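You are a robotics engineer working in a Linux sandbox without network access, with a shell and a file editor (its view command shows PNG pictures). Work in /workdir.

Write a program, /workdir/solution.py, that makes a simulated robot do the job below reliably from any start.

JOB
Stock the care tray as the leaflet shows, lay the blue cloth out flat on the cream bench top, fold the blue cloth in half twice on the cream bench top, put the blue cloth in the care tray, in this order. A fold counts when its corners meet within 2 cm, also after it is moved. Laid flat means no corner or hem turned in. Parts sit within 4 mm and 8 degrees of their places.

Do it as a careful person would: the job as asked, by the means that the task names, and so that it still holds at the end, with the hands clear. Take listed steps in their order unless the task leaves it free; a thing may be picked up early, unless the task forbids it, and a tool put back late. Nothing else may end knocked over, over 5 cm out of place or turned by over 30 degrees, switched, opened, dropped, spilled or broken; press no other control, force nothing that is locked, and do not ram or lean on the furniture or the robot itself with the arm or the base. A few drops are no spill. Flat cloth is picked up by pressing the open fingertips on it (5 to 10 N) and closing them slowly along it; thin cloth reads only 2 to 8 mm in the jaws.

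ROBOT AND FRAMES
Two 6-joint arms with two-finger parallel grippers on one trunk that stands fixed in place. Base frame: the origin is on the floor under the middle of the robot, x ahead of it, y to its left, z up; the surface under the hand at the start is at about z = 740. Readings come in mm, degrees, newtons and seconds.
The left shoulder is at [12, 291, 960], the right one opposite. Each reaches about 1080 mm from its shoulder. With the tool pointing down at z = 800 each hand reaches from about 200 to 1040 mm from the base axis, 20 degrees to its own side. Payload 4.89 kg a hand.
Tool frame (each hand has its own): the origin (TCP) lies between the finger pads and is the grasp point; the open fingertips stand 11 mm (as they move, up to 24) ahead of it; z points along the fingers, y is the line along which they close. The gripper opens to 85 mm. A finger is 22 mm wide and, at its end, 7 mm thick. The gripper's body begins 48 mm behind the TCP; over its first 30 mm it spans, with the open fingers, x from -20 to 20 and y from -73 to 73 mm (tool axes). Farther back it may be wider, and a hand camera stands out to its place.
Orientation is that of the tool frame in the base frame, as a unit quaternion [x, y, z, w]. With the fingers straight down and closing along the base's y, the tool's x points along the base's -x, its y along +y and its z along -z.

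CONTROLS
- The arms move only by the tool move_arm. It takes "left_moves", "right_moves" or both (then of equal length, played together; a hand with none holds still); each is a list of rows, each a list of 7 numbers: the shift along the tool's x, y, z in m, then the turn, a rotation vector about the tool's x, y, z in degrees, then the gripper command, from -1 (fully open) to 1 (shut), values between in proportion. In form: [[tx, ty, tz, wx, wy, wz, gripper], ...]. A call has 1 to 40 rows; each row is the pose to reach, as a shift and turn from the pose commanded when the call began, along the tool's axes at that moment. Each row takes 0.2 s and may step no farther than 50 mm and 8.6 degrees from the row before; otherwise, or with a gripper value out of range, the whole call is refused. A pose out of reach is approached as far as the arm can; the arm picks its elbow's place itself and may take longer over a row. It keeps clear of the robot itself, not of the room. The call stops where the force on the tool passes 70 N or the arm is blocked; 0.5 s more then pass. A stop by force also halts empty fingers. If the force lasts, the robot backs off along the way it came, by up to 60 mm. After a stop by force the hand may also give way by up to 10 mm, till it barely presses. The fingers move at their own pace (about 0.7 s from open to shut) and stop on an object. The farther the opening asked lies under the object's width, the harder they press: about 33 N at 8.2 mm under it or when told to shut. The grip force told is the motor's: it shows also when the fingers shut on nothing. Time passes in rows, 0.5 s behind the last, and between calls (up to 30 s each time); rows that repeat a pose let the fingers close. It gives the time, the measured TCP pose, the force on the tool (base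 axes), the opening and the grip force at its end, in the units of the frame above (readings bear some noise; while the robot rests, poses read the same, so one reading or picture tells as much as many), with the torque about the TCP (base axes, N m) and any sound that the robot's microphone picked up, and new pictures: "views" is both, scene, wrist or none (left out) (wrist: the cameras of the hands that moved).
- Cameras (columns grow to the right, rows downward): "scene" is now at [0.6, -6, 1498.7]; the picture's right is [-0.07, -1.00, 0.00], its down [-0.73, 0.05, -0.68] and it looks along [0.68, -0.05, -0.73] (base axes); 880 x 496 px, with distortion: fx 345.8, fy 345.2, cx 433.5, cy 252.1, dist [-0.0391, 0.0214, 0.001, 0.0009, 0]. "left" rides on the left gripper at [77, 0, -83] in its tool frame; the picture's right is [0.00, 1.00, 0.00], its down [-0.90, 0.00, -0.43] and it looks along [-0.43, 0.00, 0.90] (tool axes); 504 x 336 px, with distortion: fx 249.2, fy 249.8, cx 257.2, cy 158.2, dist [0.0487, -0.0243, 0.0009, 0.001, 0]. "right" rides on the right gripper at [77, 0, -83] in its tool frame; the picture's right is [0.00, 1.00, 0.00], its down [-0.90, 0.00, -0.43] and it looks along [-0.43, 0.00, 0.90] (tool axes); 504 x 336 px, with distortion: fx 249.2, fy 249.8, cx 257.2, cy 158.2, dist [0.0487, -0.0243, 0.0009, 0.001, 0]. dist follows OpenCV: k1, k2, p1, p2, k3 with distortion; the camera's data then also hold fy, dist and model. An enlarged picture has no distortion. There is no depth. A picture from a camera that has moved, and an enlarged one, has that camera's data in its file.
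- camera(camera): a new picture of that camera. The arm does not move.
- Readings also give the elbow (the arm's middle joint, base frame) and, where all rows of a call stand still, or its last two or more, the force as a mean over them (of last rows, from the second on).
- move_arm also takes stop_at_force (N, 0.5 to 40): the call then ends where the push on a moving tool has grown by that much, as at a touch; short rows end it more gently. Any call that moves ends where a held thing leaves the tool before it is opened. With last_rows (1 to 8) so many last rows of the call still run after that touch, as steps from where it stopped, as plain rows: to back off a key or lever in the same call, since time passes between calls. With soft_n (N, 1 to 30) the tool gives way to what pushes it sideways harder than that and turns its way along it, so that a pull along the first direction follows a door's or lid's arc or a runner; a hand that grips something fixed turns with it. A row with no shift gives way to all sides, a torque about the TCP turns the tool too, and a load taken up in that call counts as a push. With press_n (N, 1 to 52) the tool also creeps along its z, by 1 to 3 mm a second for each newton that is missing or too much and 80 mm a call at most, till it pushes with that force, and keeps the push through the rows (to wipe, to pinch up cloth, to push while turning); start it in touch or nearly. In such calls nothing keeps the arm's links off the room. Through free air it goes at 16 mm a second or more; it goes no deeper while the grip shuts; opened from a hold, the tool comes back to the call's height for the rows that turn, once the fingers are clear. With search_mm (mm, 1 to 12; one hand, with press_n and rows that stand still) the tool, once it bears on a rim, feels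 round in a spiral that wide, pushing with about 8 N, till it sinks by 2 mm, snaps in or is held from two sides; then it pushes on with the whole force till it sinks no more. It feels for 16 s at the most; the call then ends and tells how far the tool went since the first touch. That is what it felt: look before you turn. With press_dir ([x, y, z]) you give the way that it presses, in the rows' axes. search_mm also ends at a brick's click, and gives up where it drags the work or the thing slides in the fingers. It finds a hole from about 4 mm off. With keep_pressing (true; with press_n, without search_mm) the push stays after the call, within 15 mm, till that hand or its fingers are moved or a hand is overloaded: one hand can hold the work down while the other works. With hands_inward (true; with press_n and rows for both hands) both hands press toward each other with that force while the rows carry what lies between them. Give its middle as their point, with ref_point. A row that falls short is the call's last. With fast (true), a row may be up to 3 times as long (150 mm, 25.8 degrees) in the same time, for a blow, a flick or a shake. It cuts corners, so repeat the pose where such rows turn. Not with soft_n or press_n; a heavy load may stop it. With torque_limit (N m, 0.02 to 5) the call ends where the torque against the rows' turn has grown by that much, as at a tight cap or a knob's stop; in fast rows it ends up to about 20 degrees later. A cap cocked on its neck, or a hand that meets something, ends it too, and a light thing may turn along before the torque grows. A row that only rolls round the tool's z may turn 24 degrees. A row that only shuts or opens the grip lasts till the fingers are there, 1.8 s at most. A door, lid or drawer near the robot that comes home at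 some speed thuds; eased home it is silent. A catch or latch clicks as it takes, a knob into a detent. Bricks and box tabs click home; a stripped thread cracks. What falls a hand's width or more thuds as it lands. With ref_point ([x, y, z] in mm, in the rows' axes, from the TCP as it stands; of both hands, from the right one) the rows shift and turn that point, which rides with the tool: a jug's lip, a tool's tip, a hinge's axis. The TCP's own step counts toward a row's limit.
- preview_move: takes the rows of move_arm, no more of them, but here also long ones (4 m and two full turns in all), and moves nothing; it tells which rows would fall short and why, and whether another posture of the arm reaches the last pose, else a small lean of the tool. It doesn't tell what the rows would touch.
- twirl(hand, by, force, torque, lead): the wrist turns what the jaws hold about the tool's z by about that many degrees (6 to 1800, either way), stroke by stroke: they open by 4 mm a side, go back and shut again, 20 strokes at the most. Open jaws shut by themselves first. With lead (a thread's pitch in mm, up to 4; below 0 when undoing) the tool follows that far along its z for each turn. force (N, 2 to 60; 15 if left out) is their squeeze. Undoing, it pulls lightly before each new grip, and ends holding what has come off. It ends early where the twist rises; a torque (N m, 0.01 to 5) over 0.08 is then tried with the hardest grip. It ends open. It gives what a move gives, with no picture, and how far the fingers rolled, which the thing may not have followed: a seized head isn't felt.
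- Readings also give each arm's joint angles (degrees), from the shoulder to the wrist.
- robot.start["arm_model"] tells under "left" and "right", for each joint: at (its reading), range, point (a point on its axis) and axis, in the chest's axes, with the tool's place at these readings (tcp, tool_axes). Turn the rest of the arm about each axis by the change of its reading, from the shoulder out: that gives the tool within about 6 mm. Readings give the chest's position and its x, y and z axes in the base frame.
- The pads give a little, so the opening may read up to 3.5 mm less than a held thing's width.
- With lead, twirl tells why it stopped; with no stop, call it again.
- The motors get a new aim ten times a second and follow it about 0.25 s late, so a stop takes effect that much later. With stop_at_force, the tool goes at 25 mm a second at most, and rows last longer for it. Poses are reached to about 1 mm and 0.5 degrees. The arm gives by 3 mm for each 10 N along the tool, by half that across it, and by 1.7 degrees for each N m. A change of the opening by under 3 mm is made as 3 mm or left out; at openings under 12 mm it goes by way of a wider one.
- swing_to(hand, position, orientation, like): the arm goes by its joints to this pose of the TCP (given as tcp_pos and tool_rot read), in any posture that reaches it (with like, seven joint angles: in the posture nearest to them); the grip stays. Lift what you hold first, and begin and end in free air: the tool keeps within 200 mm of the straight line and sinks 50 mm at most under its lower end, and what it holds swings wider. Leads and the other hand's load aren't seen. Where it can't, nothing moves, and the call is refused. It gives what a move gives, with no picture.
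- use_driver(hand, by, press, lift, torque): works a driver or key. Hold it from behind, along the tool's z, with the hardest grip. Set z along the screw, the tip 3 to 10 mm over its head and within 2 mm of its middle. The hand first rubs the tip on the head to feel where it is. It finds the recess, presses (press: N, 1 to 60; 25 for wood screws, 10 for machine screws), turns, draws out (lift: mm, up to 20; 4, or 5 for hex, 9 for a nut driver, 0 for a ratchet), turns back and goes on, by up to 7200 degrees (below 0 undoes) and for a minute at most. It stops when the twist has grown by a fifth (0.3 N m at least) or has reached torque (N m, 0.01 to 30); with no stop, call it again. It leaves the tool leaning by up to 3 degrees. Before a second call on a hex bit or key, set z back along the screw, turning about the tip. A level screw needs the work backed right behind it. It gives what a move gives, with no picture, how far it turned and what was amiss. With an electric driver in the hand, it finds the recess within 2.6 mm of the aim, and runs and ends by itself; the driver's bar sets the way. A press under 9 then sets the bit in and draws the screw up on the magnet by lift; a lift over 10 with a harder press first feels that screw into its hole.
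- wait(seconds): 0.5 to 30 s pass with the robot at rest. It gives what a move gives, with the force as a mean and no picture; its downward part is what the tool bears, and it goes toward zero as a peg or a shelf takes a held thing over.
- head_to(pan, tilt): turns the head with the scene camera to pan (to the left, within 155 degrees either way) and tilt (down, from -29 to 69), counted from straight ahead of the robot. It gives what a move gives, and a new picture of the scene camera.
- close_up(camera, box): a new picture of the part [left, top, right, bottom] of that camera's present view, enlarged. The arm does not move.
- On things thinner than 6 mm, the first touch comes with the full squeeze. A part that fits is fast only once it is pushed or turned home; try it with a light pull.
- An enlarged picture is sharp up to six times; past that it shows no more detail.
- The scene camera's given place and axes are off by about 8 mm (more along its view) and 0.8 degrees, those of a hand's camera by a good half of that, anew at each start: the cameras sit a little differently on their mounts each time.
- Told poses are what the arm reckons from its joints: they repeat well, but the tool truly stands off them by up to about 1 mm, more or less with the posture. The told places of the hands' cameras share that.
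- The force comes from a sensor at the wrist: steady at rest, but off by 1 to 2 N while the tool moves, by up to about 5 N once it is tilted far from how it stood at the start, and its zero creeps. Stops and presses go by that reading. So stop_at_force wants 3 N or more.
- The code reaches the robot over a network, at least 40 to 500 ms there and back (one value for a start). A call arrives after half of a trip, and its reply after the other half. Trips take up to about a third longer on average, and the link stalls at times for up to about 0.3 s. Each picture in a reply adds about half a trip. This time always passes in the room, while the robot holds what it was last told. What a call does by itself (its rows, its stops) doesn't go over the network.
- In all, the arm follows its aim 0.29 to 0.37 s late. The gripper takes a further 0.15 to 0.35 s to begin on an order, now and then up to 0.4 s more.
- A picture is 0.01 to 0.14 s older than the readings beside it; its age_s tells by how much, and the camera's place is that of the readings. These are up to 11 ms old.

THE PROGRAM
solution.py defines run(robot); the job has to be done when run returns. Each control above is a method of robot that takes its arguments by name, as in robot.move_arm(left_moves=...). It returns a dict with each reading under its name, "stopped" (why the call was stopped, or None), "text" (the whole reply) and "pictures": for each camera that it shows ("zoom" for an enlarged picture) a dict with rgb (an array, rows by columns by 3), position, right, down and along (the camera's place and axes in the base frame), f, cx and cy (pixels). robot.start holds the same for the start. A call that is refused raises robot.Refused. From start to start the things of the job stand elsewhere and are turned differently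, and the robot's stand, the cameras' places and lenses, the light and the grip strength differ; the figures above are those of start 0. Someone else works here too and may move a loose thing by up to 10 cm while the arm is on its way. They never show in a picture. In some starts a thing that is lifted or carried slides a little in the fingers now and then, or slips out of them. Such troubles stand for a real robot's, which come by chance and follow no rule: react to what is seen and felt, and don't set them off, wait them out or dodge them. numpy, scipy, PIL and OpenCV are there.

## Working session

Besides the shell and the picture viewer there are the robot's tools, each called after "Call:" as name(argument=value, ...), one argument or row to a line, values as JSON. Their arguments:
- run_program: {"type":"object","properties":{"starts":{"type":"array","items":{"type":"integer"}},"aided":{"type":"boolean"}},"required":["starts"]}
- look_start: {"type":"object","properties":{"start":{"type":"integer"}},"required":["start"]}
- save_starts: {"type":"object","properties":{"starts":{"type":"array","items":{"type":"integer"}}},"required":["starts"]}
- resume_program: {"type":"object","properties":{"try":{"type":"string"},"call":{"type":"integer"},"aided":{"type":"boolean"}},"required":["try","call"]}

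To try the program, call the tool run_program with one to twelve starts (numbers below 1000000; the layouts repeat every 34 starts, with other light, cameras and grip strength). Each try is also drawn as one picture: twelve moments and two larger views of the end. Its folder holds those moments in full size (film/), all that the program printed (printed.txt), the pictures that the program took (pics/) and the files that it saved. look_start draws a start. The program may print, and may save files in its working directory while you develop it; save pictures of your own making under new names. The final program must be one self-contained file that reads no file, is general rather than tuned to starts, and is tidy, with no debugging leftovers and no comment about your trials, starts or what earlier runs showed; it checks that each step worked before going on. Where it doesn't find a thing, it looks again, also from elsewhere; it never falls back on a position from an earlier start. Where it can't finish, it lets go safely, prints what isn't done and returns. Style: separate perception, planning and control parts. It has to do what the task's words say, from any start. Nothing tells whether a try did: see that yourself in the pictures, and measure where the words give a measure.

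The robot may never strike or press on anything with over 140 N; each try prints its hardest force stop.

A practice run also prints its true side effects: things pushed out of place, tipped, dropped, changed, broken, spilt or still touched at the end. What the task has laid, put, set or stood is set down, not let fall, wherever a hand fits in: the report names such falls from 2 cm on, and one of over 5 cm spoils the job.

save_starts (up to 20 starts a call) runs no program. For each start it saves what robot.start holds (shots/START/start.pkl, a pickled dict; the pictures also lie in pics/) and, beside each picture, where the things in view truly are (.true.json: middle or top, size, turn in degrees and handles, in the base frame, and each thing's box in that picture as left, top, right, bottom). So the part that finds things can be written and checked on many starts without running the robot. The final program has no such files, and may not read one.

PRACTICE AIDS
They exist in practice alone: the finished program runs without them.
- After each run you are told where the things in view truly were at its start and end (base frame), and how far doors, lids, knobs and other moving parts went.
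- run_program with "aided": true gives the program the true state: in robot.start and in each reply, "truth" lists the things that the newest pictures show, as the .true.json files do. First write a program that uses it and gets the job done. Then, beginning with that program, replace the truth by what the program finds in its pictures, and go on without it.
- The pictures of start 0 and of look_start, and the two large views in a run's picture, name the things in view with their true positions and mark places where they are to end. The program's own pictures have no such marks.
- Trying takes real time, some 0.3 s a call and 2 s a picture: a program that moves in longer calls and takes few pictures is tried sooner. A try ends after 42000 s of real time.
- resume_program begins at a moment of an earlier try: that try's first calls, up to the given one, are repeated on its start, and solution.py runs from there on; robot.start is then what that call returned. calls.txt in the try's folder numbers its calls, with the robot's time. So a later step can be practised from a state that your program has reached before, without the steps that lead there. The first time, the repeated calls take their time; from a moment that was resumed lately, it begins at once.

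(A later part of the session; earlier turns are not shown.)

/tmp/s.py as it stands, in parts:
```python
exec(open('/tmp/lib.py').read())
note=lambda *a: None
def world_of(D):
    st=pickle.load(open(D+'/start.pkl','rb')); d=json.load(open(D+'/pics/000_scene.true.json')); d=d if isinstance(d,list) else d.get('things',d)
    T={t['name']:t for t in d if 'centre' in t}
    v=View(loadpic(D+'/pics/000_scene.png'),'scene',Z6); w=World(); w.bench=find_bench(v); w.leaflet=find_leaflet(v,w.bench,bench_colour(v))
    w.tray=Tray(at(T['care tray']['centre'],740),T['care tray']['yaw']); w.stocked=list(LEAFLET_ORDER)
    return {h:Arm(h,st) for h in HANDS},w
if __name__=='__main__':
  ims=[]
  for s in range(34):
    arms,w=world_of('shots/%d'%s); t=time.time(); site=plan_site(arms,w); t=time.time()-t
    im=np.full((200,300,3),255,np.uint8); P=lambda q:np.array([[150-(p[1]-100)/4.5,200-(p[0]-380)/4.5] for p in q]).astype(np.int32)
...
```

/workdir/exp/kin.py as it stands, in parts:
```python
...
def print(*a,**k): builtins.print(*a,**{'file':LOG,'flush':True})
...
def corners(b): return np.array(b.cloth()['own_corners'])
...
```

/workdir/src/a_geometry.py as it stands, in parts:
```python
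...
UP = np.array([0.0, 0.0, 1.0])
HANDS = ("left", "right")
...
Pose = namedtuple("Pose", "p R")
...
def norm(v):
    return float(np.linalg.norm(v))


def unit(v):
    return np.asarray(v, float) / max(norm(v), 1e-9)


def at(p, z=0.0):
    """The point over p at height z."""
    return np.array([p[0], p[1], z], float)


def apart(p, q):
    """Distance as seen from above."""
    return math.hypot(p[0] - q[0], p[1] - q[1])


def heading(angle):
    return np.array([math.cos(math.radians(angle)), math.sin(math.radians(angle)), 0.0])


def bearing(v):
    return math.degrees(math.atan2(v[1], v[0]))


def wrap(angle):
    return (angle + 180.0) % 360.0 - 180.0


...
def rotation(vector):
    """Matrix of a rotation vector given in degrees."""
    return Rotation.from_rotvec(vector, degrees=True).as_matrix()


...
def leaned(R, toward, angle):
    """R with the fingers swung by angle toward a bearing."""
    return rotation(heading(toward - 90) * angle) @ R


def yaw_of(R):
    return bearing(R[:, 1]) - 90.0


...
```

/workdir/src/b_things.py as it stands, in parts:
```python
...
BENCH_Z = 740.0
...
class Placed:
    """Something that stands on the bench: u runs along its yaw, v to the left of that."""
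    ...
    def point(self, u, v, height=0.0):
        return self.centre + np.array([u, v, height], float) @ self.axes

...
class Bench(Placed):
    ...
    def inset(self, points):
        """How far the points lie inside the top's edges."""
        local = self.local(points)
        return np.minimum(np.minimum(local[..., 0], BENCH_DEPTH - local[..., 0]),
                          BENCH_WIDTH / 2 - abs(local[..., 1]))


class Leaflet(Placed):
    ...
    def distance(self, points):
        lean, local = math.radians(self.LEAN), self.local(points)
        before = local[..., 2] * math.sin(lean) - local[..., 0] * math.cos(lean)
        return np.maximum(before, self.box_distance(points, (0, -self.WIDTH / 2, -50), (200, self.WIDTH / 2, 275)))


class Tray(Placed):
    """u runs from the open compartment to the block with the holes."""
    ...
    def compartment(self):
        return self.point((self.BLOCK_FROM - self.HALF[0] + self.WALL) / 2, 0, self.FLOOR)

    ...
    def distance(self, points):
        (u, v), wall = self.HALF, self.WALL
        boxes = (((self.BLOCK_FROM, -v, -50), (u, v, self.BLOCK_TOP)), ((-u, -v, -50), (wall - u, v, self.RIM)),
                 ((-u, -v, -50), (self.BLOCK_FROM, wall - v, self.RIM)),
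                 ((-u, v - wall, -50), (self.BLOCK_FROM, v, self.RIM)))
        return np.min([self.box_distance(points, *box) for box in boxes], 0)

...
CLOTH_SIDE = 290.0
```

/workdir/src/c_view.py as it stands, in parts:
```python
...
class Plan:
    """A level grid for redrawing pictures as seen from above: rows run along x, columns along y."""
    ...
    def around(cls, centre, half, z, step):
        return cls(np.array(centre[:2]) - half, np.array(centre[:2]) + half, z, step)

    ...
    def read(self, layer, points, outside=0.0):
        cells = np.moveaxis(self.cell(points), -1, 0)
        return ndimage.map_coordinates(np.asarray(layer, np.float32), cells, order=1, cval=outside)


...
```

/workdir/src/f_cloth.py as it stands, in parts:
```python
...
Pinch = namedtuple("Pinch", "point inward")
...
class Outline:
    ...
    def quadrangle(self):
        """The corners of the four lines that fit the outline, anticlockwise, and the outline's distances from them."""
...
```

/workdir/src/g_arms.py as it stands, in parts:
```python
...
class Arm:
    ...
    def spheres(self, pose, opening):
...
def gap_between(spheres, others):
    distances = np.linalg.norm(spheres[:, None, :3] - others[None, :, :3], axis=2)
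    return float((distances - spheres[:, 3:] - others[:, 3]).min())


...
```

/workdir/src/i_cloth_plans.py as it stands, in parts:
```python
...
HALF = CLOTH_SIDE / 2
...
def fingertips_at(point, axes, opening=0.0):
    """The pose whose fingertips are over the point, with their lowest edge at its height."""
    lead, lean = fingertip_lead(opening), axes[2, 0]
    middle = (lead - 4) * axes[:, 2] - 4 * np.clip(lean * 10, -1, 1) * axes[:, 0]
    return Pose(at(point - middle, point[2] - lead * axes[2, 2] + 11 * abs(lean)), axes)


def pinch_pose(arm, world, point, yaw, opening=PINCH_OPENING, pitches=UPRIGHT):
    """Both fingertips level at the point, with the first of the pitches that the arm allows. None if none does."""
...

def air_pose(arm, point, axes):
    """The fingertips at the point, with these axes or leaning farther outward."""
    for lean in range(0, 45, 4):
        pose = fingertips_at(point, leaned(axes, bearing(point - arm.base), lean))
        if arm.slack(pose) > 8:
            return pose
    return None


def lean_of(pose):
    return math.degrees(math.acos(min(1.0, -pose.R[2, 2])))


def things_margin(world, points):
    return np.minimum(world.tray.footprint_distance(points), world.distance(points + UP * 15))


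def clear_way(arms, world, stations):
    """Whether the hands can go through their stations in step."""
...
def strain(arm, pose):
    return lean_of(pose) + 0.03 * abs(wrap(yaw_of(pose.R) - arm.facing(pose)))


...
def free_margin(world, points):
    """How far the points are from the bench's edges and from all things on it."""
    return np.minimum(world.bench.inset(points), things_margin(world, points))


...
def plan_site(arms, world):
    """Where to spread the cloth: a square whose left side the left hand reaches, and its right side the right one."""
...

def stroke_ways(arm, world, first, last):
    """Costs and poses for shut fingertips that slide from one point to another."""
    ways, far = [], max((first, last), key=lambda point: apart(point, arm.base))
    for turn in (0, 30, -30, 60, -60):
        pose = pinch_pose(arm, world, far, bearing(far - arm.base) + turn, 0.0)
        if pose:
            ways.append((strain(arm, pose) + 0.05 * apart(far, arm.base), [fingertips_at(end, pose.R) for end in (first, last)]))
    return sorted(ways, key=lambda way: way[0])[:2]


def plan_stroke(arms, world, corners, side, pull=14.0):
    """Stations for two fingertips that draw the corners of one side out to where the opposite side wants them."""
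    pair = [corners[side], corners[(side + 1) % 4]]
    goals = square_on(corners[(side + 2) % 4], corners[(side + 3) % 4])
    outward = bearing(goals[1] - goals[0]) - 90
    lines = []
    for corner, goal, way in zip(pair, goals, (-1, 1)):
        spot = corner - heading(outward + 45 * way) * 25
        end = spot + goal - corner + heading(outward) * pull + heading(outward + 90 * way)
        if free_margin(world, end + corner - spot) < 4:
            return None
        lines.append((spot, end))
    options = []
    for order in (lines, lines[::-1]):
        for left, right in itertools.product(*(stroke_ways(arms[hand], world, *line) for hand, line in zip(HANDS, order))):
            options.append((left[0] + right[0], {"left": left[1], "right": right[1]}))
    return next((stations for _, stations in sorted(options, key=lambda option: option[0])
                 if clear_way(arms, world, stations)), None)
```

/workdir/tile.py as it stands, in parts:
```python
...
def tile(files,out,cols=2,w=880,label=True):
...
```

```bash
cd /workdir && cat src/d_room.py; sed -n 135,415p src/p_stock.py
```

```text
# Colours against the bench top: log brightness, log red/green, log blue/green, and their spreads.
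COLOURS = {
    "bench": ((0.0, 0.0, 0.0), (0.30, 0.03, 0.04)),
    "wood": ((-0.55, 0.22, -0.29), (0.40, 0.06, 0.09)),
    "brown": ((-1.15, 0.37, -0.32), (0.26, 0.07, 0.11)),
    "black": ((-1.35, 0.01, 0.04), (0.28, 0.06, 0.08)),
    "green": ((-0.90, -0.48, -0.20), (0.30, 0.15, 0.10)),
    "white": ((-0.08, -0.015, 0.05), (0.25, 0.035, 0.035)),
    "gold": ((-0.68, 0.18, -0.62), (0.30, 0.05, 0.12)),
    "red": ((-0.98, 0.65, -0.05), (0.28, 0.11, 0.09)),
}


def bench_colour(view):
    """The colour that most of the brighter things at the bench's height have."""
    seen = view.colours(Plan((600, -400), (950, 600), BENCH_Z, 8).points).reshape(-1, 3)
    seen = seen[~np.isnan(seen[:, 0])]
    return np.median(seen[seen.sum(1) >= np.median(seen.sum(1))], 0)


def bench_colour_in(view, known):
    """The known colour of the bench, at the brightness that it has in this view."""
    shade = shades(view.rgb[::4, ::4], known).reshape(-1, 3)
    bare = shade[(abs(shade[:, 1]) < 0.04) & (abs(shade[:, 2]) < 0.05) & (abs(shade[:, 0]) < 0.5)]
    if len(bare) < 0.08 * len(shade):
        return known
    return known * math.exp(np.percentile(bare[:, 0], 65))


def shades(rgb, bench):
    """Brightness and two colour ratios, against the bench's colour."""
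    t = tones(rgb) - tones(bench)
    return np.stack([t.mean(-1), t[..., 0] - t[..., 1], t[..., 2] - t[..., 1]], -1)


def likeness(shade, colour):
    middle, spread = COLOURS[colour]
    return np.nan_to_num(np.exp(-0.5 * (((shade - middle) / spread) ** 2).sum(-1) / 1.5))


def best_placing(plan, layers, yaws, allowed=None):
    """Slides and turns a pattern over the plan. layers: pairs of a map and the pattern's points on it.

    Returns the best mean of the maps under the points, with its place and yaw."""
    best = (-np.inf, None, None)
    for yaw in yaws:
        axes = np.array([heading(yaw)[:2], heading(yaw + 90)[:2]])
        total = 0
        for layer, pattern in layers:
            cells = np.rint(np.asarray(pattern, float) @ axes / plan.step).astype(int)
            half = np.abs(cells).max()
            kernel = np.zeros((2 * half + 1,) * 2, np.float32)
            np.add.at(kernel, tuple((cells + half).T), 1.0 / len(cells) / len(layers))
            total = total + cv2.filter2D(layer.astype(np.float32), -1, kernel, borderType=cv2.BORDER_CONSTANT)
        if allowed is not None:
            total = np.where(allowed, total, -np.inf)
        cell = np.unravel_index(np.argmax(total), total.shape)
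        if total[cell] > best[0]:
            best = (float(total[cell]), plan.place(cell), yaw)
    return best


def patch(us, vs):
    return np.array(list(itertools.product(us, vs)), float)


def find_bench(view):
    """The bench top, from the steps in brightness at its front edge and at its two ends."""
    plan = Plan((300, -1100), (1100, 1300), BENCH_Z, 2.0)
    light = tones(view.colours(plan.points)).mean(-1)
    rise = np.nan_to_num(ndimage.gaussian_filter(light, (1.2, 3), order=(1, 0))).clip(0, 0.03)
    xs, ys = np.arange(380.0, 720.0), np.arange(-350.0, 550.0, 10)
    slopes = np.radians(np.arange(-6, 6.1, 0.25))
    lines = np.array([plan.read(rise, np.stack(np.broadcast_arrays(xs[:, None] - slope * ys, ys), -1)).mean(1)
                      for slope in slopes])
    row, column = np.unravel_index(np.argmax(lines), lines.shape)
    line = lines[row]
    peaks = [i for i in range(column, min(column + 30, len(xs) - 1))
             if line[i] >= max(line[i - 1], line[i + 1], 0.3 * line[column])]
    front = Placed((xs[max(peaks)], 0, BENCH_Z), math.degrees(slopes[row]))
    sideways = np.nan_to_num(ndimage.gaussian_filter(light, (3, 2), order=(0, 1))).clip(-0.03, 0.03)
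    vs = np.arange(-1000.0, 1250.0, 2)
    strips = front.centre + np.arange(20, 300, 10)[:, None, None] * front.axes[0] + vs[:, None] * front.axes[1]
    steps = plan.read(sideways, strips).mean(0)
    span = int(BENCH_WIDTH / 2)
    right, left = steps[:-span], -steps[span:]
    near = np.argmax(ndimage.maximum_filter1d(right, 21) + ndimage.maximum_filter1d(left, 21) + 0.1 * (right + left))
    window = slice(max(near - 20, 0), near + 21)
    ends = [vs[window][np.argmax(side[window])] for side in (right, left)]
    return Bench(front.point(0, np.mean(ends) + BENCH_WIDTH / 2), front.yaw)


def find_leaflet(view, bench, reference):
    """The leaflet, from the pattern of its brown pictures, or None."""
    shade = shades(view.rgb, reference)
    brown = (shade[..., 1] - shade[..., 2]).clip(0, 0.6)
    local, pattern = Leaflet.pattern()
    middle, yaw = bench.point(500, 0), bench.yaw
    for span, step, turns, blur, every in (((200, 520), 16.0, range(-24, 25, 12), 3.0, 3),
                                           ((24, 24), 4.0, np.arange(-12, 12.1, 1.5), 1.0, 1)):
        smooth = cv2.GaussianBlur(brown.astype(np.float32), (0, 0), blur)
        feet = Plan(middle[:2] - span, middle[:2] + span, BENCH_Z, step).points.reshape(-1, 3)
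        model, best = unit(pattern[::every] - pattern[::every].mean()), []
        for turn in turns:
            pixels = view.project(feet[:, None] + local[::every] @ Placed(middle, yaw + turn).axes)
            seen = cv2.remap(smooth, pixels.astype(np.float32), None, cv2.INTER_LINEAR)
            scores = seen @ model / (np.linalg.norm(seen - seen.mean(1, keepdims=True), axis=1) + 0.3)
            best.append((scores.max(), feet[np.argmax(scores)], yaw + turn))
        score, middle, yaw = max(best, key=lambda match: match[0])
    note("leaflet", score)
    return Leaflet(middle, yaw) if score > 0.4 else None


def spot_tray(view, bench, reference):
    """The tray's rough place, as a wooden oblong; which end holds the block is left open."""
    plan = Plan(bench.point(-40, -BENCH_WIDTH / 2), bench.point(620, BENCH_WIDTH / 2), BENCH_Z + 25, 5.0)
    wood = (likeness(shades(view.colours(plan.points), reference), "wood") > 0.2) * 1.0
    (u, v), step = Tray.HALF, 10
    inside = patch(np.arange(5 - u, u, step), np.arange(5 - v, v, step))
    around = np.vstack([patch((-u - 20, u + 20), np.arange(-v, v, step)),
                        patch(np.arange(-u, u, step), (-v - 25, v + 25))])
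    score, place, yaw = best_placing(plan, ((wood, inside), (1 - wood, around)), np.arange(0, 180, 3),
                                     bench.inset(plan.points) > 60)
    return Tray(at(place, BENCH_Z), yaw) if score > 0.7 else None


def match_holes(view, guess, empty, slack, turn):
    """Moves the guess by up to slack and turn so that the empty holes fall on dark discs."""
    plan = Plan.around(guess.centre, 190 + slack, guess.centre[2] + Tray.BLOCK_TOP, 1.0)
    light = tones(view.colours(plan.points)).mean(-1)
    light = np.where(np.isnan(light), np.nanmedian(light), light).astype(np.float32)
    layers = []
    for kind in empty:
        half = int(kind.radius) + 6
        radius = np.hypot(*np.mgrid[-half:half + 1, -half:half + 1]) - kind.radius - Tray.PLAY
        inner, outer = (radius > -3.5) & (radius < -0.5), (radius > 0.5) & (radius < 3.5)
        kernel = (outer / outer.sum() - inner / inner.sum()).astype(np.float32)
        layers.append((cv2.filter2D(light, -1, kernel), [kind.hole]))
    near = np.linalg.norm((plan.points - guess.centre)[..., :2], axis=-1) <= slack
    score, place, yaw = best_placing(plan, layers, guess.yaw + np.arange(-turn, turn + 0.1, 1.0), near)
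    return score, Tray(at(place, guess.centre[2]), yaw)


def fit_tray(views, guesses, empty, mounts, cameras=(), known=None):
    """Fits the tray's edges to the views, each with its own first guess, and the mounts of the named cameras.

    A known tray stays where it is. Returns the tray, the mounts and the share of the edges that were found."""
    local, outward, rims = Tray.outline(empty)
    first = guesses[0]

    def unpack(x):
        fitted = dict(mounts, **{camera: x[3 + 6 * i:9 + 6 * i] for i, camera in enumerate(cameras)})
        for view in views:
            view.remount(fitted[view.camera])
        return (known or Tray(first.centre + at(x), first.yaw + x[2])), fitted

    def misses(x, seen):
        tray, _ = unpack(x)
        parts = []
        for view, (chosen, pixels) in zip(views, seen):
            found = tray.local(view.onto(pixels, tray.centre[2] + local[chosen, 2]))
            parts.append(((found - local[chosen]) * outward[chosen]).sum(1) * np.where(rims[chosen], 1.0, 0.5))
        return np.concatenate(parts)

    trust = np.r_[1e-3, 1e-3, 1e-3, np.tile([1, 1, 1, 0.12, 0.12, 0.12], len(cameras))]
    x = np.concatenate([np.zeros(3)] + [mounts[camera] for camera in cameras])
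    for round_, reach in enumerate((3.5, 3.0, 2.0, 1.5)):
        tray, _ = unpack(x)
        seen = []
        for view, guess in zip(views, guesses):
            model = guess if round_ == 0 else tray
            points, directions = model.centre + local @ model.axes, outward @ model.axes
            pixels, steps = np.zeros((len(local), 2)), np.zeros(len(local))
            for part, darker_inside in ((rims, True), (~rims, False)):
                if part.any():
                    pixels[part], steps[part] = find_edges(view, points[part], directions[part], reach, darker_inside)
            seen.append((steps > 0.03, pixels[steps > 0.03]))
        offsets = misses(x, seen)
        design = np.column_stack([(misses(x + step, seen) - offsets) / 0.01 for step in 0.01 * np.eye(len(x))])
        x = x + robust_step(design, -offsets, 1.0, trust, x, (20.0, 2.0, 1.0, 0.5, 0.4, 0.4))
    close = int((abs(misses(x, seen)) < 0.6).sum())
    return (*unpack(x), close / (len(local) * len(views)))
        """Measures an item within search of its known place. Returns the view, the item or None, and the share seen."""
        control, kind = self.control, known.kind
        view = control.enlarge(whole or control.look(hand), [known.foot, known.foot + known.axis * kind.height],
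                               search + kind.radius)
        places = self.world.resting_places(Plan.around(middle_of(known), search, BENCH_Z, 1.5), kind, True)
        axes = [UP] if upright(known) else [heading(bearing(known.axis) + turn) for turn in range(-12, 13, 4)]
        item, share = locate_item(view, self.reference(view), kind, places, axes, known)
        t = truth(kind.name)
        note("measure", kind.name, share, item and (item.foot, item.axis), t and item and middle_of(item) - t["centre"])
        if item and upright(item):
            item = Item(kind, at(item.foot, BENCH_Z + self.world.tray.support(item.foot)), UP)
        return view, item if share > 0.52 else None, share

    def check_tray(self, hand):
        """Measures the tray again from a hand near it, also if it has been moved. False if it is not seen."""
        control, world = self.control, self.world
        whole, empty = control.look(hand), world.empty_holes()
        for guess in (world.tray, None):
            guess = guess or match_holes(whole, world.tray, empty, 120, 20)[1]
            view = control.enlarge(whole, [guess.point(u, v, 30) for u in (40, 155) for v in (-112, 112)], 10)
            tray, _, share = fit_tray([view], [guess], empty, control.mounts)
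            t = truth("care tray")
            note("tray", share, tray.point(105, 0) - world.tray.point(105, 0), tray.yaw, t and (tray.centre - t["centre"], t["yaw"]))
            if share > 0.15:
                world.tray = tray
                return True
        return False


class Handling:
    """Takes, carries and puts down the items."""

    def __init__(self, control, survey):
        self.control, self.survey, self.world = control, survey, control.world
        self.skin, self.last_seen = None, {}

    def take(self, hand, item, pose_for):
        """Grips an item, measured once more from over it; pose_for gives the hand's pose for the item."""
        control, kind = self.control, item.kind
        pose = pose_for(item)
        rise = max(kind.height * item.axis[2] + item.foot[2] - pose.p[2], 0) + 45
        if control.travel(hand, Pose(pose.p + UP * rise, pose.R), open_for(kind)):
            return False
        del self.world.items[kind]
        self.last_seen[kind] = item.foot
        _, seen, _ = self.survey.measure(hand, item, 20)
        if not seen or apart(seen.foot, item.foot) > 12:
            return False
        pose = pose_for(seen)
        control.move({hand: [Pose(pose.p + UP * (rise - 15), pose.R)]})
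        if not control.move({hand: [pose]}, 15, stop_at_force=8):
            control.move({hand: [pose]})
            if self.close_on(hand, seen):
                self.skin = item_skin(self.look_at_load(hand), control.carried(hand))
                return True
        self.let_go(hand, kind)
        return False

    def close_on(self, hand, item):
        control = self.control
        control.grip([hand], 2 * item.kind.radius - 9)
        note("grip", control.opening(hand), control.state[hand + "_grip_force"])
        pose = control.pose(hand)
        control.loads[hand] = Item(item.kind, pose.R.T @ (item.foot - pose.p) * (1, 0, 1), pose.R.T @ item.axis)
        return self.gripping(hand)

    def gripping(self, hand):
        control = self.control
        return (abs(control.opening(hand) - 2 * control.loads[hand].kind.radius + 1) < 3.5
                and control.state[hand + "_grip_force"] > 8)

    def look_at_load(self, hand):
        item = self.control.carried(hand)
        ends = [item.foot - item.axis * 35, item.foot + item.axis * item.kind.height]
        return self.control.look_closely(hand, ends, item.kind.radius + 8)

    def check_load(self, hand):
        """Looks how far the held item has slid in the fingers. None if it is gone."""
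        control, load = self.control, self.control.loads[hand]
        self.last_seen[load.kind] = control.carried(hand).foot
        if not self.gripping(hand):
            note("LOST", control.opening(hand))
            return None
        slide = item_slide(self.look_at_load(hand), control.carried(hand), self.skin)
        t, known = truth(load.kind.name), control.carried(hand)
        if abs(slide) > 2: note(" held", slide, "true", t and (control.pose(hand).R.T @ (t["centre"] - middle_of(known)), t["tilt"], t["yaw"]))
        if abs(slide) > 2:
            control.loads[hand] = Item(load.kind, load.foot - slide * load.axis, load.axis)
        return slide

    def carry(self, hand, goal):
        """Lifts the held item and takes it to the pose that goal gives. False if it is no longer held well."""
        control = self.control
        stopped = control.lift([hand], max(20.0, BENCH_Z + Tray.RIM + 14 - control.carried(hand).foot[2]), 15)
        slide = self.check_load(hand)
        if stopped or slide is None or slide > 12:
            return False
        stopped = control.travel(hand, goal(), pace=28)
        slide = self.check_load(hand)
        if stopped and slide is not None:
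            stopped = control.travel(hand, goal(), pace=28)
        return slide is not None and not stopped

    def holding_over(self, hand, foot, axes):
        """The hand's pose that has the held item's foot at that place."""
        return Pose(foot - axes @ self.control.loads[hand].foot, axes)

    def put_down(self, hand):
        """Lowers what the hand holds till it rests, and lets go."""
        control = self.control
        item, now = control.carried(hand), control.pose(hand)
        self.last_seen[item.kind] = item.foot
        if self.gripping(hand):
            drop = item.foot[2] - BENCH_Z - (0 if upright(item) else item.kind.radius)
            control.move({hand: [Pose(now.p - UP * (drop + 4), now.R)]}, 6, stop_at_force=4)
        self.let_go(hand, item.kind)

    def let_go(self, hand, kind):
        self.control.grip([hand], open_for(kind))
        self.control.loads[hand] = None
        self.control.lift([hand], kind.height - kind.hold + 50)

    def take_upright(self, item, grasp):
        return self.take(grasp.hand, item, lambda seen: grasp_pose(seen.kind, seen.foot, grasp.yaw, grasp.pitch))

    def relay(self, item):
        """Moves an item that no hand can take to its hole from where it stands."""
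        plan = plan_relay(self.control.arms, self.world, item)
        note("relay", plan)
        if plan:
            grasp, place = plan
            self.control.rest([OTHER[grasp.hand]])
            if self.take_upright(item, grasp):
                axes = tool_axes(grasp.seat_yaw, grasp.pitch)
                self.carry(grasp.hand, lambda: self.holding_over(grasp.hand, place + UP * 30, axes))
                self.put_down(grasp.hand)

    def right(self, item):
        """Stands a lying item up, or at least lays it where it can be stood up."""
        plan = plan_righting(self.control.arms, self.world, item)
        note("righting", plan and (plan[0], plan[1].p, plan[1].R[:, 2], plan[2].p, plan[2].R[:, 2]))
        if plan is None:
            del self.world.items[item.kind]
            return
        hand, take, put = plan
        pitch = math.degrees(math.asin(-take.R[2, 0]))
        self.control.rest([OTHER[hand]])
        if self.take(hand, item, lambda seen: lying_grasp(
                seen, yaw_of(take.R) + wrap(bearing(seen.axis) - bearing(item.axis)), pitch)):
            self.carry(hand, lambda: Pose(put.p + UP * 40, put.R))
            self.put_down(hand)


class Stocking(Handling):
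    """Puts the items into their holes in the leaflet's order."""

    def run(self):
        self.survey.find_items()
        for kind in self.world.empty_holes():
            if kind not in self.world.items:
                self.survey.search(kind, None)
        for kind in self.world.empty_holes():
            if not any(self.attempt(kind) for _ in range(9)):
                raise Trouble(f"the {kind.name} is not in its hole")

    def attempt(self, kind):
        control, world = self.control, self.world
        item = world.items.get(kind) or self.survey.search(kind, self.last_seen.get(kind))
        if not item:
            raise Trouble(f"the {kind.name} was not found")
        if not upright(item):
            self.right(item)
            return False
        seat = world.tray.hole(kind, Tray.FLOOR)
        plans = plan_grasps(control.arms, world, item, seat)
        if not plans:
            self.relay(item)
            return False
        hand = plans[0].hand
        control.rest([OTHER[hand]])
        label = self.inspect(hand, kind)
        if kind not in world.items:
            return False
        turn = None if label is None else wrap(world.tray.yaw - 90 - label)
        plans = plan_grasps({hand: control.arms[hand]}, world, world.items[kind], seat, turn)
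        if not plans or not self.take_upright(world.items[kind], plans[0]) or not self.seat(kind, plans[0]):
            return False
        if turn is not None:
            self.turn_label(kind, wrap(turn - (plans[0].seat_yaw - plans[0].yaw)))
        if not self.is_seated(hand, kind):
            world.stocked.remove(kind)
            self.last_seen[kind] = seat
        return kind in world.stocked

    def inspect(self, hand, kind):
        """Looks at an item and its neighbours from near by. Returns the bearing of its label, if it has one."""
        control, world = self.control, self.world
        arm, sightings, label = control.arms[hand], [], None
        self.last_seen[kind] = foot = world.items[kind].foot
        for turn, sight in ((0, (-28, 0)), (0, (-5, 36)), (0, (-5, -36)), (70, (-5, 36)), (-70, (-5, -36))):
            pose = arm.viewpoint(foot + UP * 35, 290, bearing(foot - arm.base) + turn, sight)
            if pose is None or control.travel(hand, pose, FULL_OPENING):
                continue
            whole = control.look(hand)
            self.survey.spot_items(whole, world.empty_holes(), Plan.around(foot, 160, BENCH_Z, 2.5))
            view, item, share = self.survey.measure(hand, world.items[kind], 20, whole)
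            if item:
                sightings = [each for each in sightings if apart(each[1].foot, item.foot) < 15] + [(share, item, view)]
                item = world.items[kind] = max(sightings, key=lambda each: each[0])[1]
                foot = item.foot
                if kind.label:
                    label = label_bearing(sum(label_votes(view, self.survey.reference(view), item)
                                              for _, _, view in sightings))
            if (item and (label is not None or not kind.label)) or (not sightings and sight[1]):
                break
        if not sightings:
            del world.items[kind]
        note("label", label, truth(kind.name) and (truth(kind.name)["yaw"] - 90) % 360)
        return label

    def seat(self, kind, grasp):
        control, world, hand = self.control, self.world, grasp.hand
        axes = tool_axes(grasp.seat_yaw, grasp.pitch)

        def over(height):
            return self.holding_over(hand, world.tray.hole(kind, height), axes)

        if self.carry(hand, lambda: over(Tray.RIM + 14)):
            for attempt in range(3):
                self.survey.check_tray(hand)
                if apart(control.pose(hand).p, over(0).p) > 10 and control.travel(hand, over(Tray.RIM + 14), pace=28):
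                    break
                for _ in range(2):
                    control.move({hand: [over(Tray.BLOCK_TOP + 4)]}, 15)
                control.move({hand: [over(Tray.FLOOR - 3)]}, 4, stop_at_force=5)
                note("down", control.pose(hand).p - over(Tray.FLOOR).p, control.force(hand))
                if attempt and control.pose(hand).p[2] > over(Tray.FLOOR + 8).p[2]:
                    control.play({hand: [control.pose(hand)] * 3}, press_n=8, search_mm=5,
                                 press_dir=(axes.T @ -UP).tolist())
                    note("spiral", control.pose(hand).p - over(Tray.FLOOR).p, control.force(hand))
                if control.pose(hand).p[2] < over(Tray.FLOOR + 8).p[2]:
                    world.stocked.append(kind)
                    self.let_go(hand, kind)
                    return True
                control.lift([hand], 20)
                if self.check_load(hand) is None:
                    break
            if self.gripping(hand):
                place = world.roomy_places(control.pose(hand).p, kind)[0]
                control.travel(hand, self.holding_over(hand, place + UP * 30, axes), pace=28)
        self.put_down(hand)
        return False

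    def is_seated(self, hand, kind):
        seated = Item(kind, self.world.tray.hole(kind, Tray.FLOOR), UP)
        view = self.control.look_closely(hand, [seated.foot, seated.foot + UP * kind.height], kind.radius + 15)
        item, share = fit_item(view, seated, (1, 1, 3), 0.7, BENCH_Z + Tray.BLOCK_TOP + 3)
        good = share > 0.55 and norm(item.foot - seated.foot) < 5.5
        if not good or share < 0.75: note("seated", share, item.foot - seated.foot, item.axis)
        return good

    def turn_label(self, kind, turn):
        """Turns a seated item in its hole, stroke by stroke, till its label faces as the tray's does."""
        control, world = self.control, self.world
        seat = world.tray.hole(kind, Tray.FLOOR)
        for _ in range(4):
            stroke = abs(turn) > 4 and plan_stroke(control.arms, world, kind, turn)
            if not stroke:
                return
            hand, pitch, first, last = stroke
            note("stroke", stroke)
            control.rest([OTHER[hand]])
            if control.travel(hand, grasp_pose(kind, seat, first, pitch, kind.height - kind.hold + 35), open_for(kind)):
                return
            if not control.move({hand: [grasp_pose(kind, seat, first, pitch)]}, 15, stop_at_force=8):
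                control.grip([hand], 2 * kind.radius - 5)
                count = math.ceil(abs(last - first) / 7.5)
                poses = [grasp_pose(kind, seat, yaw, pitch, 2) for yaw in np.linspace(first, last, count + 1)]
                control.play({hand: poses + [grasp_pose(kind, seat, last, pitch)]})
                turn -= last - first
            self.let_go(hand, kind)
```

```bash
cd /workdir && cp /tmp/lib.py /tmp/s.py exp/ && cat /tmp/lib.py && python3 - <<'P'
p='src/i_cloth_plans.py'; s=open(p).read()
s=s.replace("def plan_stroke(","def plan_smoothing(").replace("stroke_ways","sliding_ways")
s=s.replace("return Pose(at(point - middle, point[2] - lead * axes[2, 2] + 11 * abs(lean)), axes)",
"lowest = 11 * abs(lean) + (opening / 2 + 7) * abs(axes[2, 1]) - lead * axes[2, 2]\n    return Pose(at(point - middle, point[2] + lowest), axes)")
open(p,'w').write(s)
open('src/j_fold_plans.py','w').write('''

# How two hands carry a hanging cloth as one: at what height of the fingertips, and its way down as in Style;
# how wide they open for the pinch and how hard they press for it.
Drape = namedtuple("Drape", "height profile opening force")
FIRST_FOLD = Drape(165.0, ((200, 150), (150, 110), (30, 25), (0, 5)), 40.0, 14)
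SECOND_FOLD = Drape(165.0, ((200, 150), (150, 110), (30, 27), (0, 9)), 46.0, 14)
STOW = Drape(215.0, ((150, 160), (140, 125), (25, 27), (0, 9)), 44.0, 20)
PAIR_PITCHES = (0, 8, -8, 14, -14, 20, -20, 26, -26, 32, -32, 38, -38)

# Both hands at their pinches, each by hand: the places of the fingertips, and the poses.
Hold = namedtuple("Hold", "cost points poses")
# stations: the hands' poses from the pinch on; place: the frame where the pinched line ends, its u the way they go.
Draping = namedtuple("Draping", "cost stations place")


def pair_holds(arms, world, pinches, opening):
    """The ways in which the two hands can pinch at the two places side by side, the easiest first."""
    holds = []
    for order in (pinches, pinches[::-1]):
        options, points = [], {hand: pinch.point for hand, pinch in zip(HANDS, order)}
        for hand, pinch in zip(HANDS, order):
            poses = [pinch_pose(arms[hand], world, pinch.point, pinch.inward + turn, opening, (pitch,))
                     for turn in (0, 180) for pitch in PAIR_PITCHES]
            options.append([(strain(arms[hand], pose) + 0.02 * lean_of(pose) ** 2, pose, arms[hand].spheres(pose, opening))
                            for pose in poses if pose])
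        kinds = {}
        for left, right in sorted(itertools.product(*options), key=lambda pair: pair[0][0] + pair[1][0]):
            alike = kinds.setdefault((round(yaw_of(left[1].R)), round(yaw_of(right[1].R))), [])
            if len(alike) < 4 and gap_between(left[2], right[2]) > 12:
                alike.append(Hold(left[0] + right[0], points, {"left": left[1], "right": right[1]}))
        holds += itertools.chain(*kinds.values())
    return sorted(holds, key=lambda hold: hold.cost)


def drape_frames(first, last, style):
    """From over the frame of the pinch across, and down along the last frame's u."""
    start, turn = at(last.point(-style.profile[0][0], 0), BENCH_Z), wrap(last.yaw - first.yaw)
    shares = np.linspace(0, 1, 2 + int(abs(turn) // 15))
    return ([Placed(first.centre + share * (start - first.centre) + UP * style.height, first.yaw + share * turn)
             for share in shares] + [Placed(last.point(-before, 0, height), last.yaw) for before, height in style.profile])


def carried_along(arm, point, axes, first, frames, most=24):
    """The poses of a hand that rides on a frame from the first on, and its greatest added lean. None if out of reach."""
    poses, added = [], 0.0
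    for frame in frames[::-1]:
        turn = frame.axes.T @ first.axes
        pose = air_pose(arm, frame.centre + turn @ (point - first.centre), turn @ axes, most)
        if pose is None:
            return None
        poses.insert(0, pose)
        added = max(added, math.degrees(math.acos(min(1.0, pose.R[:, 2] @ turn @ axes[:, 2]))))
    return poses, added


def plan_drape(arms, world, holds, line, place, style, tries=6):
    """The best way to take the cloth by one of the holds along a line and lay it down at the place, or None."""
    options = []
    for hold, flip in itertools.product(holds, (0, 180)):
        first = Placed(line.centre, line.yaw + flip)
        turn = abs(wrap(place.yaw - first.yaw))
        if turn < 125:
            frames, rides = drape_frames(first, place, style), {}
            for hand in HANDS:
                rides[hand] = all(rides.values()) and carried_along(arms[hand], hold.points[hand], hold.poses[hand].R, first, frames)
            if all(rides.values()):
                options.append(Draping(hold.cost + 0.1 * turn + 1.5 * sum(ride[1] for ride in rides.values()),
                                       {hand: [hold.poses[hand]] + rides[hand][0] for hand in HANDS}, place))
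    options.sort(key=lambda option: option.cost)
    return next((option for option in options[:tries] if clear_way(arms, world, option.stations)), None)


def line_pinches(line, length, insets=(15.0, 15.0)):
    """Places near the ends of a line that runs along its frame's v."""
    return [Pinch(line.point(0, side * (length / 2 - inset)), line.yaw - side * 90) for side, inset in zip((1, -1), insets)]


def askew(arms, frame):
    """By how much the frame's v is off lying squarely before both arms."""
    handy = bearing(sum(unit(at(frame.centre - arm.base)) for arm in arms.values()))
    return abs(wrap(2 * (frame.yaw - handy))) / 2


def fold_places(arms, world, near, length, skew):
    """Frames for the spine of a fold of this length, with room for the cloth behind it, the best first.

    skew: by how much the spine should lie askew before the arms."""
    centres = Plan.around(near, 330, BENCH_Z, 15.0).points.reshape(-1, 3)
    centres = centres[free_margin(world, centres) > 30]
    shape = np.array([(u, v * length / 2, 0) for u in (18, -55, 18 - HALF, -190) for v in (-1, -0.5, 0, 0.5, 1)])
    options = []
    for yaw in range(0, 360, 15):
        points = centres[:, None] + shape @ Placed((0, 0, 0), yaw).axes
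        margin = np.minimum(free_margin(world, points[:, :15]).min(1), things_margin(world, points[:, 15:]).min(1) + 10)
        reach = np.max([np.linalg.norm((points[:, 7] - arm.base)[:, :2], axis=1) for arm in arms.values()], 0)
        cost = (0.5 * np.maximum(60 - margin, 0) + 0.15 * np.maximum(reach - 700, 0)
                + 0.02 * np.linalg.norm(points[:, 7] - near, axis=1) + 1e6 * (margin < 15))
        for _ in range(4):
            best = np.argmin(cost)
            if cost[best] < 1e6:
                frame = Placed(centres[best], yaw)
                options.append((cost[best] + 0.3 * abs(askew(arms, frame) - skew), frame))
                cost = cost + 1e6 * (np.linalg.norm(centres - centres[best], axis=1) < 40)
    return sorted(options, key=lambda option: option[0])


def plan_fold(arms, world, line, pinches, places, style, cost_after):
    """The best way to fold the cloth along the line, or None. cost_after rates a place for the next step."""
    holds, plans = pair_holds(arms, world, pinches, style.opening), []
    for cost, place in places if holds else ():
        plan = plan_drape(arms, world, holds[:12], line, place, style)
        if plan:
            plans.append(plan._replace(cost=plan.cost + cost + cost_after(place)))
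            if sum(each.cost < UNWORKABLE for each in plans) == 4:
                break
    return min(plans, key=lambda plan: plan.cost, default=None)


UNWORKABLE = 1000.0


def midlines(corners):
    """The frames and lengths of the two lines that halve a quadrangle."""
    middles = (corners + np.roll(corners, -1, 0)) / 2
    return [(Placed((first + last) / 2, bearing(first - last) - 90), apart(first, last)) for first, last in zip(middles, middles[2:])]


def plan_first_fold(arms, world, corners):
    def cost_after(place):
        holds = pair_holds(arms, world, line_pinches(Placed(place.point(18 - HALF / 2, 0), place.yaw + 90), HALF - 6), SECOND_FOLD.opening + 10)
        return holds[0].cost if holds else UNWORKABLE

    places = fold_places(arms, world, corners.mean(0), CLOTH_SIDE, 60)
    plans = [plan_fold(arms, world, line, line_pinches(line, length), places, FIRST_FOLD, cost_after)
             for line, length in midlines(corners)]
    return min(filter(None, plans), key=lambda plan: plan.cost, default=None)


def plan_second_fold(arms, world, line, length):
    """The line's v points from the open side to the first fold's spine."""
    def cost_after(place):
        plan = plan_stowing(arms, world, Placed(place.point(16, 0), place.yaw), length - 4)
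        return plan.cost if plan else UNWORKABLE

    return plan_fold(arms, world, line, line_pinches(line, length, (14, 18)), fold_places(arms, world, line.centre, length, 0),
                     SECOND_FOLD, cost_after)


def plan_stowing(arms, world, spine, length):
    """The best way to take the folded cloth by its spine and lay it into the compartment, or None."""
    line, middle, plans = Placed(spine.point(-15, 0), spine.yaw), world.tray.compartment(), []
    holds = pair_holds(arms, world, line_pinches(line, length, (20, 20)), STOW.opening)
    for aside in (0, 12, -12):
        for turn in (-90, 90, 180, 0):
            place = Placed(middle, world.tray.yaw + turn)
            plans.append(plan_drape(arms, world, holds, line, Placed(place.point(HALF / 2 - 18, aside), place.yaw), STOW, 12))
        if any(plans):
            return min(filter(None, plans), key=lambda plan: plan.cost)
    return None
''')
p='src/i_cloth_plans.py'; s=open(p).read()
s=s.replace('''def air_pose(arm, point, axes):
    """The fingertips at the point, with these axes or leaning farther outward."""
    for lean in range(0, 45, 4):
        pose = fingertips_at(point, leaned(axes, bearing(point - arm.base), lean))''','''def air_pose(arm, point, axes, most=44):
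    """The fingertips at the point, with these axes or leaning farther outward."""
    for lean in range(0, most + 1, 4):
        pose = fingertips_at(point, leaned(axes, bearing(point - arm.base), lean) if lean else axes)''')
open(p,'w').write(s)
p='src/a_geometry.py'; s=open(p).read()
s=s.replace("return Rotation.from_rotvec(vector, degrees=True).as_matrix()","return cv2.Rodrigues(np.radians(np.asarray(vector, float)))[0]")
open(p,'w').write(s)
P
cat > exp/t_plan.py <<'E'
import sys
exec(open('/workdir/exp/s.py').read().replace('/tmp/lib.py','/workdir/exp/lib.py').split("if __name__")[0])
from multiprocessing import Pool
SEED=int(sys.argv[1])
def one(s):
    arms,w=world_of('shots/%d'%s)
    if SEED:
        rng=np.random.default_rng(SEED*100+s)
        while True:
            t=Tray(w.tray.centre+heading(rng.uniform(0,360))*rng.uniform(50,100),w.tray.yaw+rng.uniform(-10,10))
            C=np.array([t.point(u,v,20) for u in(-155,155) for v in(-112,112)])
            if w.bench.inset(C).min()>5 and w.leaflet.distance(C).min()>5: break
        w.tray=t
    t=time.time(); site=plan_site(arms,w); t0=time.time()-t; t=time.time()
    im=np.full((200,300,3),255,np.uint8); P=lambda q:np.array([[150-(p[1]-100)/4.5,200-(p[0]-380)/4.5] for p in q]).astype(np.int32)
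    cv2.polylines(im,[P([w.bench.point(u,v) for u,v in((0,-650),(0,650),(800,650),(800,-650))])],True,(0,0,0)); cv2.polylines(im,[P([w.tray.point(u,v) for u,v in((-155,-112),(-155,112),(155,112),(155,-112))])],True,(0,90,160))
    cv2.polylines(im,[P([w.leaflet.point(0,-210),w.leaflet.point(0,210)])],False,(0,160,0)); txt='%d'%s; t1=0
    def rect(p,L,col):
        f=p.place; C=[f.point(18,-L/2),f.point(18,L/2),f.point(-127,L/2),f.point(-127,-L/2)]; cv2.polylines(im,[P(C)],True,col); cv2.line(im,*map(tuple,P(C[:2])),col,2)
        return ' %.0f(%.0f/%.0f)'%(p.cost,max(lean_of(q[0]) for q in p.stations.values()),max(lean_of(q[-1]) for q in p.stations.values()))
    if site:
        C=np.array([site.point(u*145,v*145) for u,v in((-1,-1),(1,-1),(1,1),(-1,1))]); cv2.polylines(im,[P(C)],True,(190,190,190))
        sm=''.join('s' if plan_smoothing(arms,w,C,i) else '-' for i in (1,3,0,2))
        p1=plan_first_fold(arms,w,C); t1=time.time()-t; t=time.time()
        if p1:
            txt+=rect(p1,290,(255,0,0))
            p2=plan_second_fold(arms,w,Placed(p1.place.point(18-72,0),p1.place.yaw-90),145)
            if p2:
                txt+=rect(p2,145,(0,0,255)); p3=plan_stowing(arms,w,Placed(p2.place.point(18,0),p2.place.yaw),145)
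                if p3: txt+=rect(p3,145,(200,0,200))
    print(txt,site and sm,'t %.0f %.0f %.0f'%(t0,t1,time.time()-t),flush=True)
    cv2.putText(im,txt,(3,14),0,0.42,(0,0,0)); return im
L=[int(a) for a in sys.argv[2:]] or range(34)
tile(Pool(2).map(one,L,1),'v/a.png',7,270)
E
time python3 exp/t_plan.py 0 | sort -n | paste - - 
```

```text
import sys,pickle,glob,json,time; sys.path.insert(0,'/workdir')
for f in sorted(glob.glob('/workdir/src/[a-y]_*.py')): exec(open(f).read())
from tile import tile
np.set_printoptions(precision=2,suppress=True,linewidth=170)
Z6=np.zeros(6)
def loadpic(png):
    d=json.load(open(png[:-4]+'.json')); d={k:(np.array(v) if isinstance(v,list) else v) for k,v in d.items()}; d['rgb']=cv2.imread(png)[:,:,::-1]; return d
def note(*a): print(*[np.round(x,2) if isinstance(x,(float,np.ndarray,np.floating)) else x for x in a],end=' ')
def truth(n): return None
from cp import pics
0 37(0/0) 44(8/8) 23(14/14) ssss t 1 3 4	1 41(0/0) 48(8/8) 22(14/14) ssss t 1 3 4
2 63(0/0) 61(8/8) 22(14/14) sss- t 1 2 7	3 116(8/18) 111(20/20) 29(14/14) -s-- t 1 2 6
4 82(0/12) 70(8/8) 23(14/14) sss- t 1 2 6	5 59(0/0) 61(8/8) 23(14/14) sss- t 1 2 4
6 55(0/0) 57(8/8) 22(14/14) sss- t 1 2 5	7 47(0/0) 51(8/8) 23(14/14) ssss t 1 3 4
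8 51(0/0) 56(8/8) 28(14/14) sss- t 1 2 4	9 62(0/0) 65(8/8) 23(14/14) sss- t 1 2 4
10 56(0/0) 59(8/8) 23(14/14) sss- t 1 2 5	11 67(0/4) 65(8/8) 23(14/14) sss- t 1 2 6
12 55(0/0) 55(8/8) 41(14/14) sss- t 1 2 5	13 59(0/0) 60(8/8) 22(14/14) sss- t 1 2 4
14 35(0/0) 40(8/8) 29(14/14) ssss t 1 3 4	15 37(0/0) 44(8/8) 23(14/14) ssss t 1 3 3
16 72(0/0) 65(8/8) 23(14/14) sss- t 1 2 6	17 71(0/4) 83(8/8) 23(14/14) sss- t 1 2 5
18 62(0/0) 66(8/8) 23(14/14) sss- t 1 2 5	19 66(0/4) 66(8/8) 23(14/14) sss- t 1 2 6
20 59(0/0) 62(8/8) 23(14/14) sss- t 1 2 5	21 71(0/8) 58(8/8) 28(14/14) sss- t 1 2 4
22 64(0/0) 68(8/8) 23(14/14) sss- t 1 2 6	23 63(0/0) 60(8/8) 22(14/14) sss- t 1 2 5
24 54(0/0) 56(8/8) 22(14/14) sss- t 1 2 6	25 63(0/0) 67(8/8) 23(14/14) sss- t 1 2 7
26 53(0/0) 53(8/8) 22(14/14) sss- t 1 2 5	27 128(8/18) 122(32/32) 23(14/14) sss- t 1 2 5
28 70(0/0) 63(8/8) 23(14/14) sss- t 1 2 6	29 61(0/0) 66(8/8) 24(14/14) sss- t 1 2 6
30 38(0/0) 46(8/8) 22(14/14) ssss t 1 3 5	31 54(0/0) 73(8/8) 23(14/14) sss- t 1 2 4
32 54(0/0) 56(8/8) 23(14/14) sss- t 1 5 5	33 44(0/0) 53(8/8) 22(14/14) ssss t 1 3 5
real	2m22.233s
user	4m37.510s
sys	0m3.010s
```

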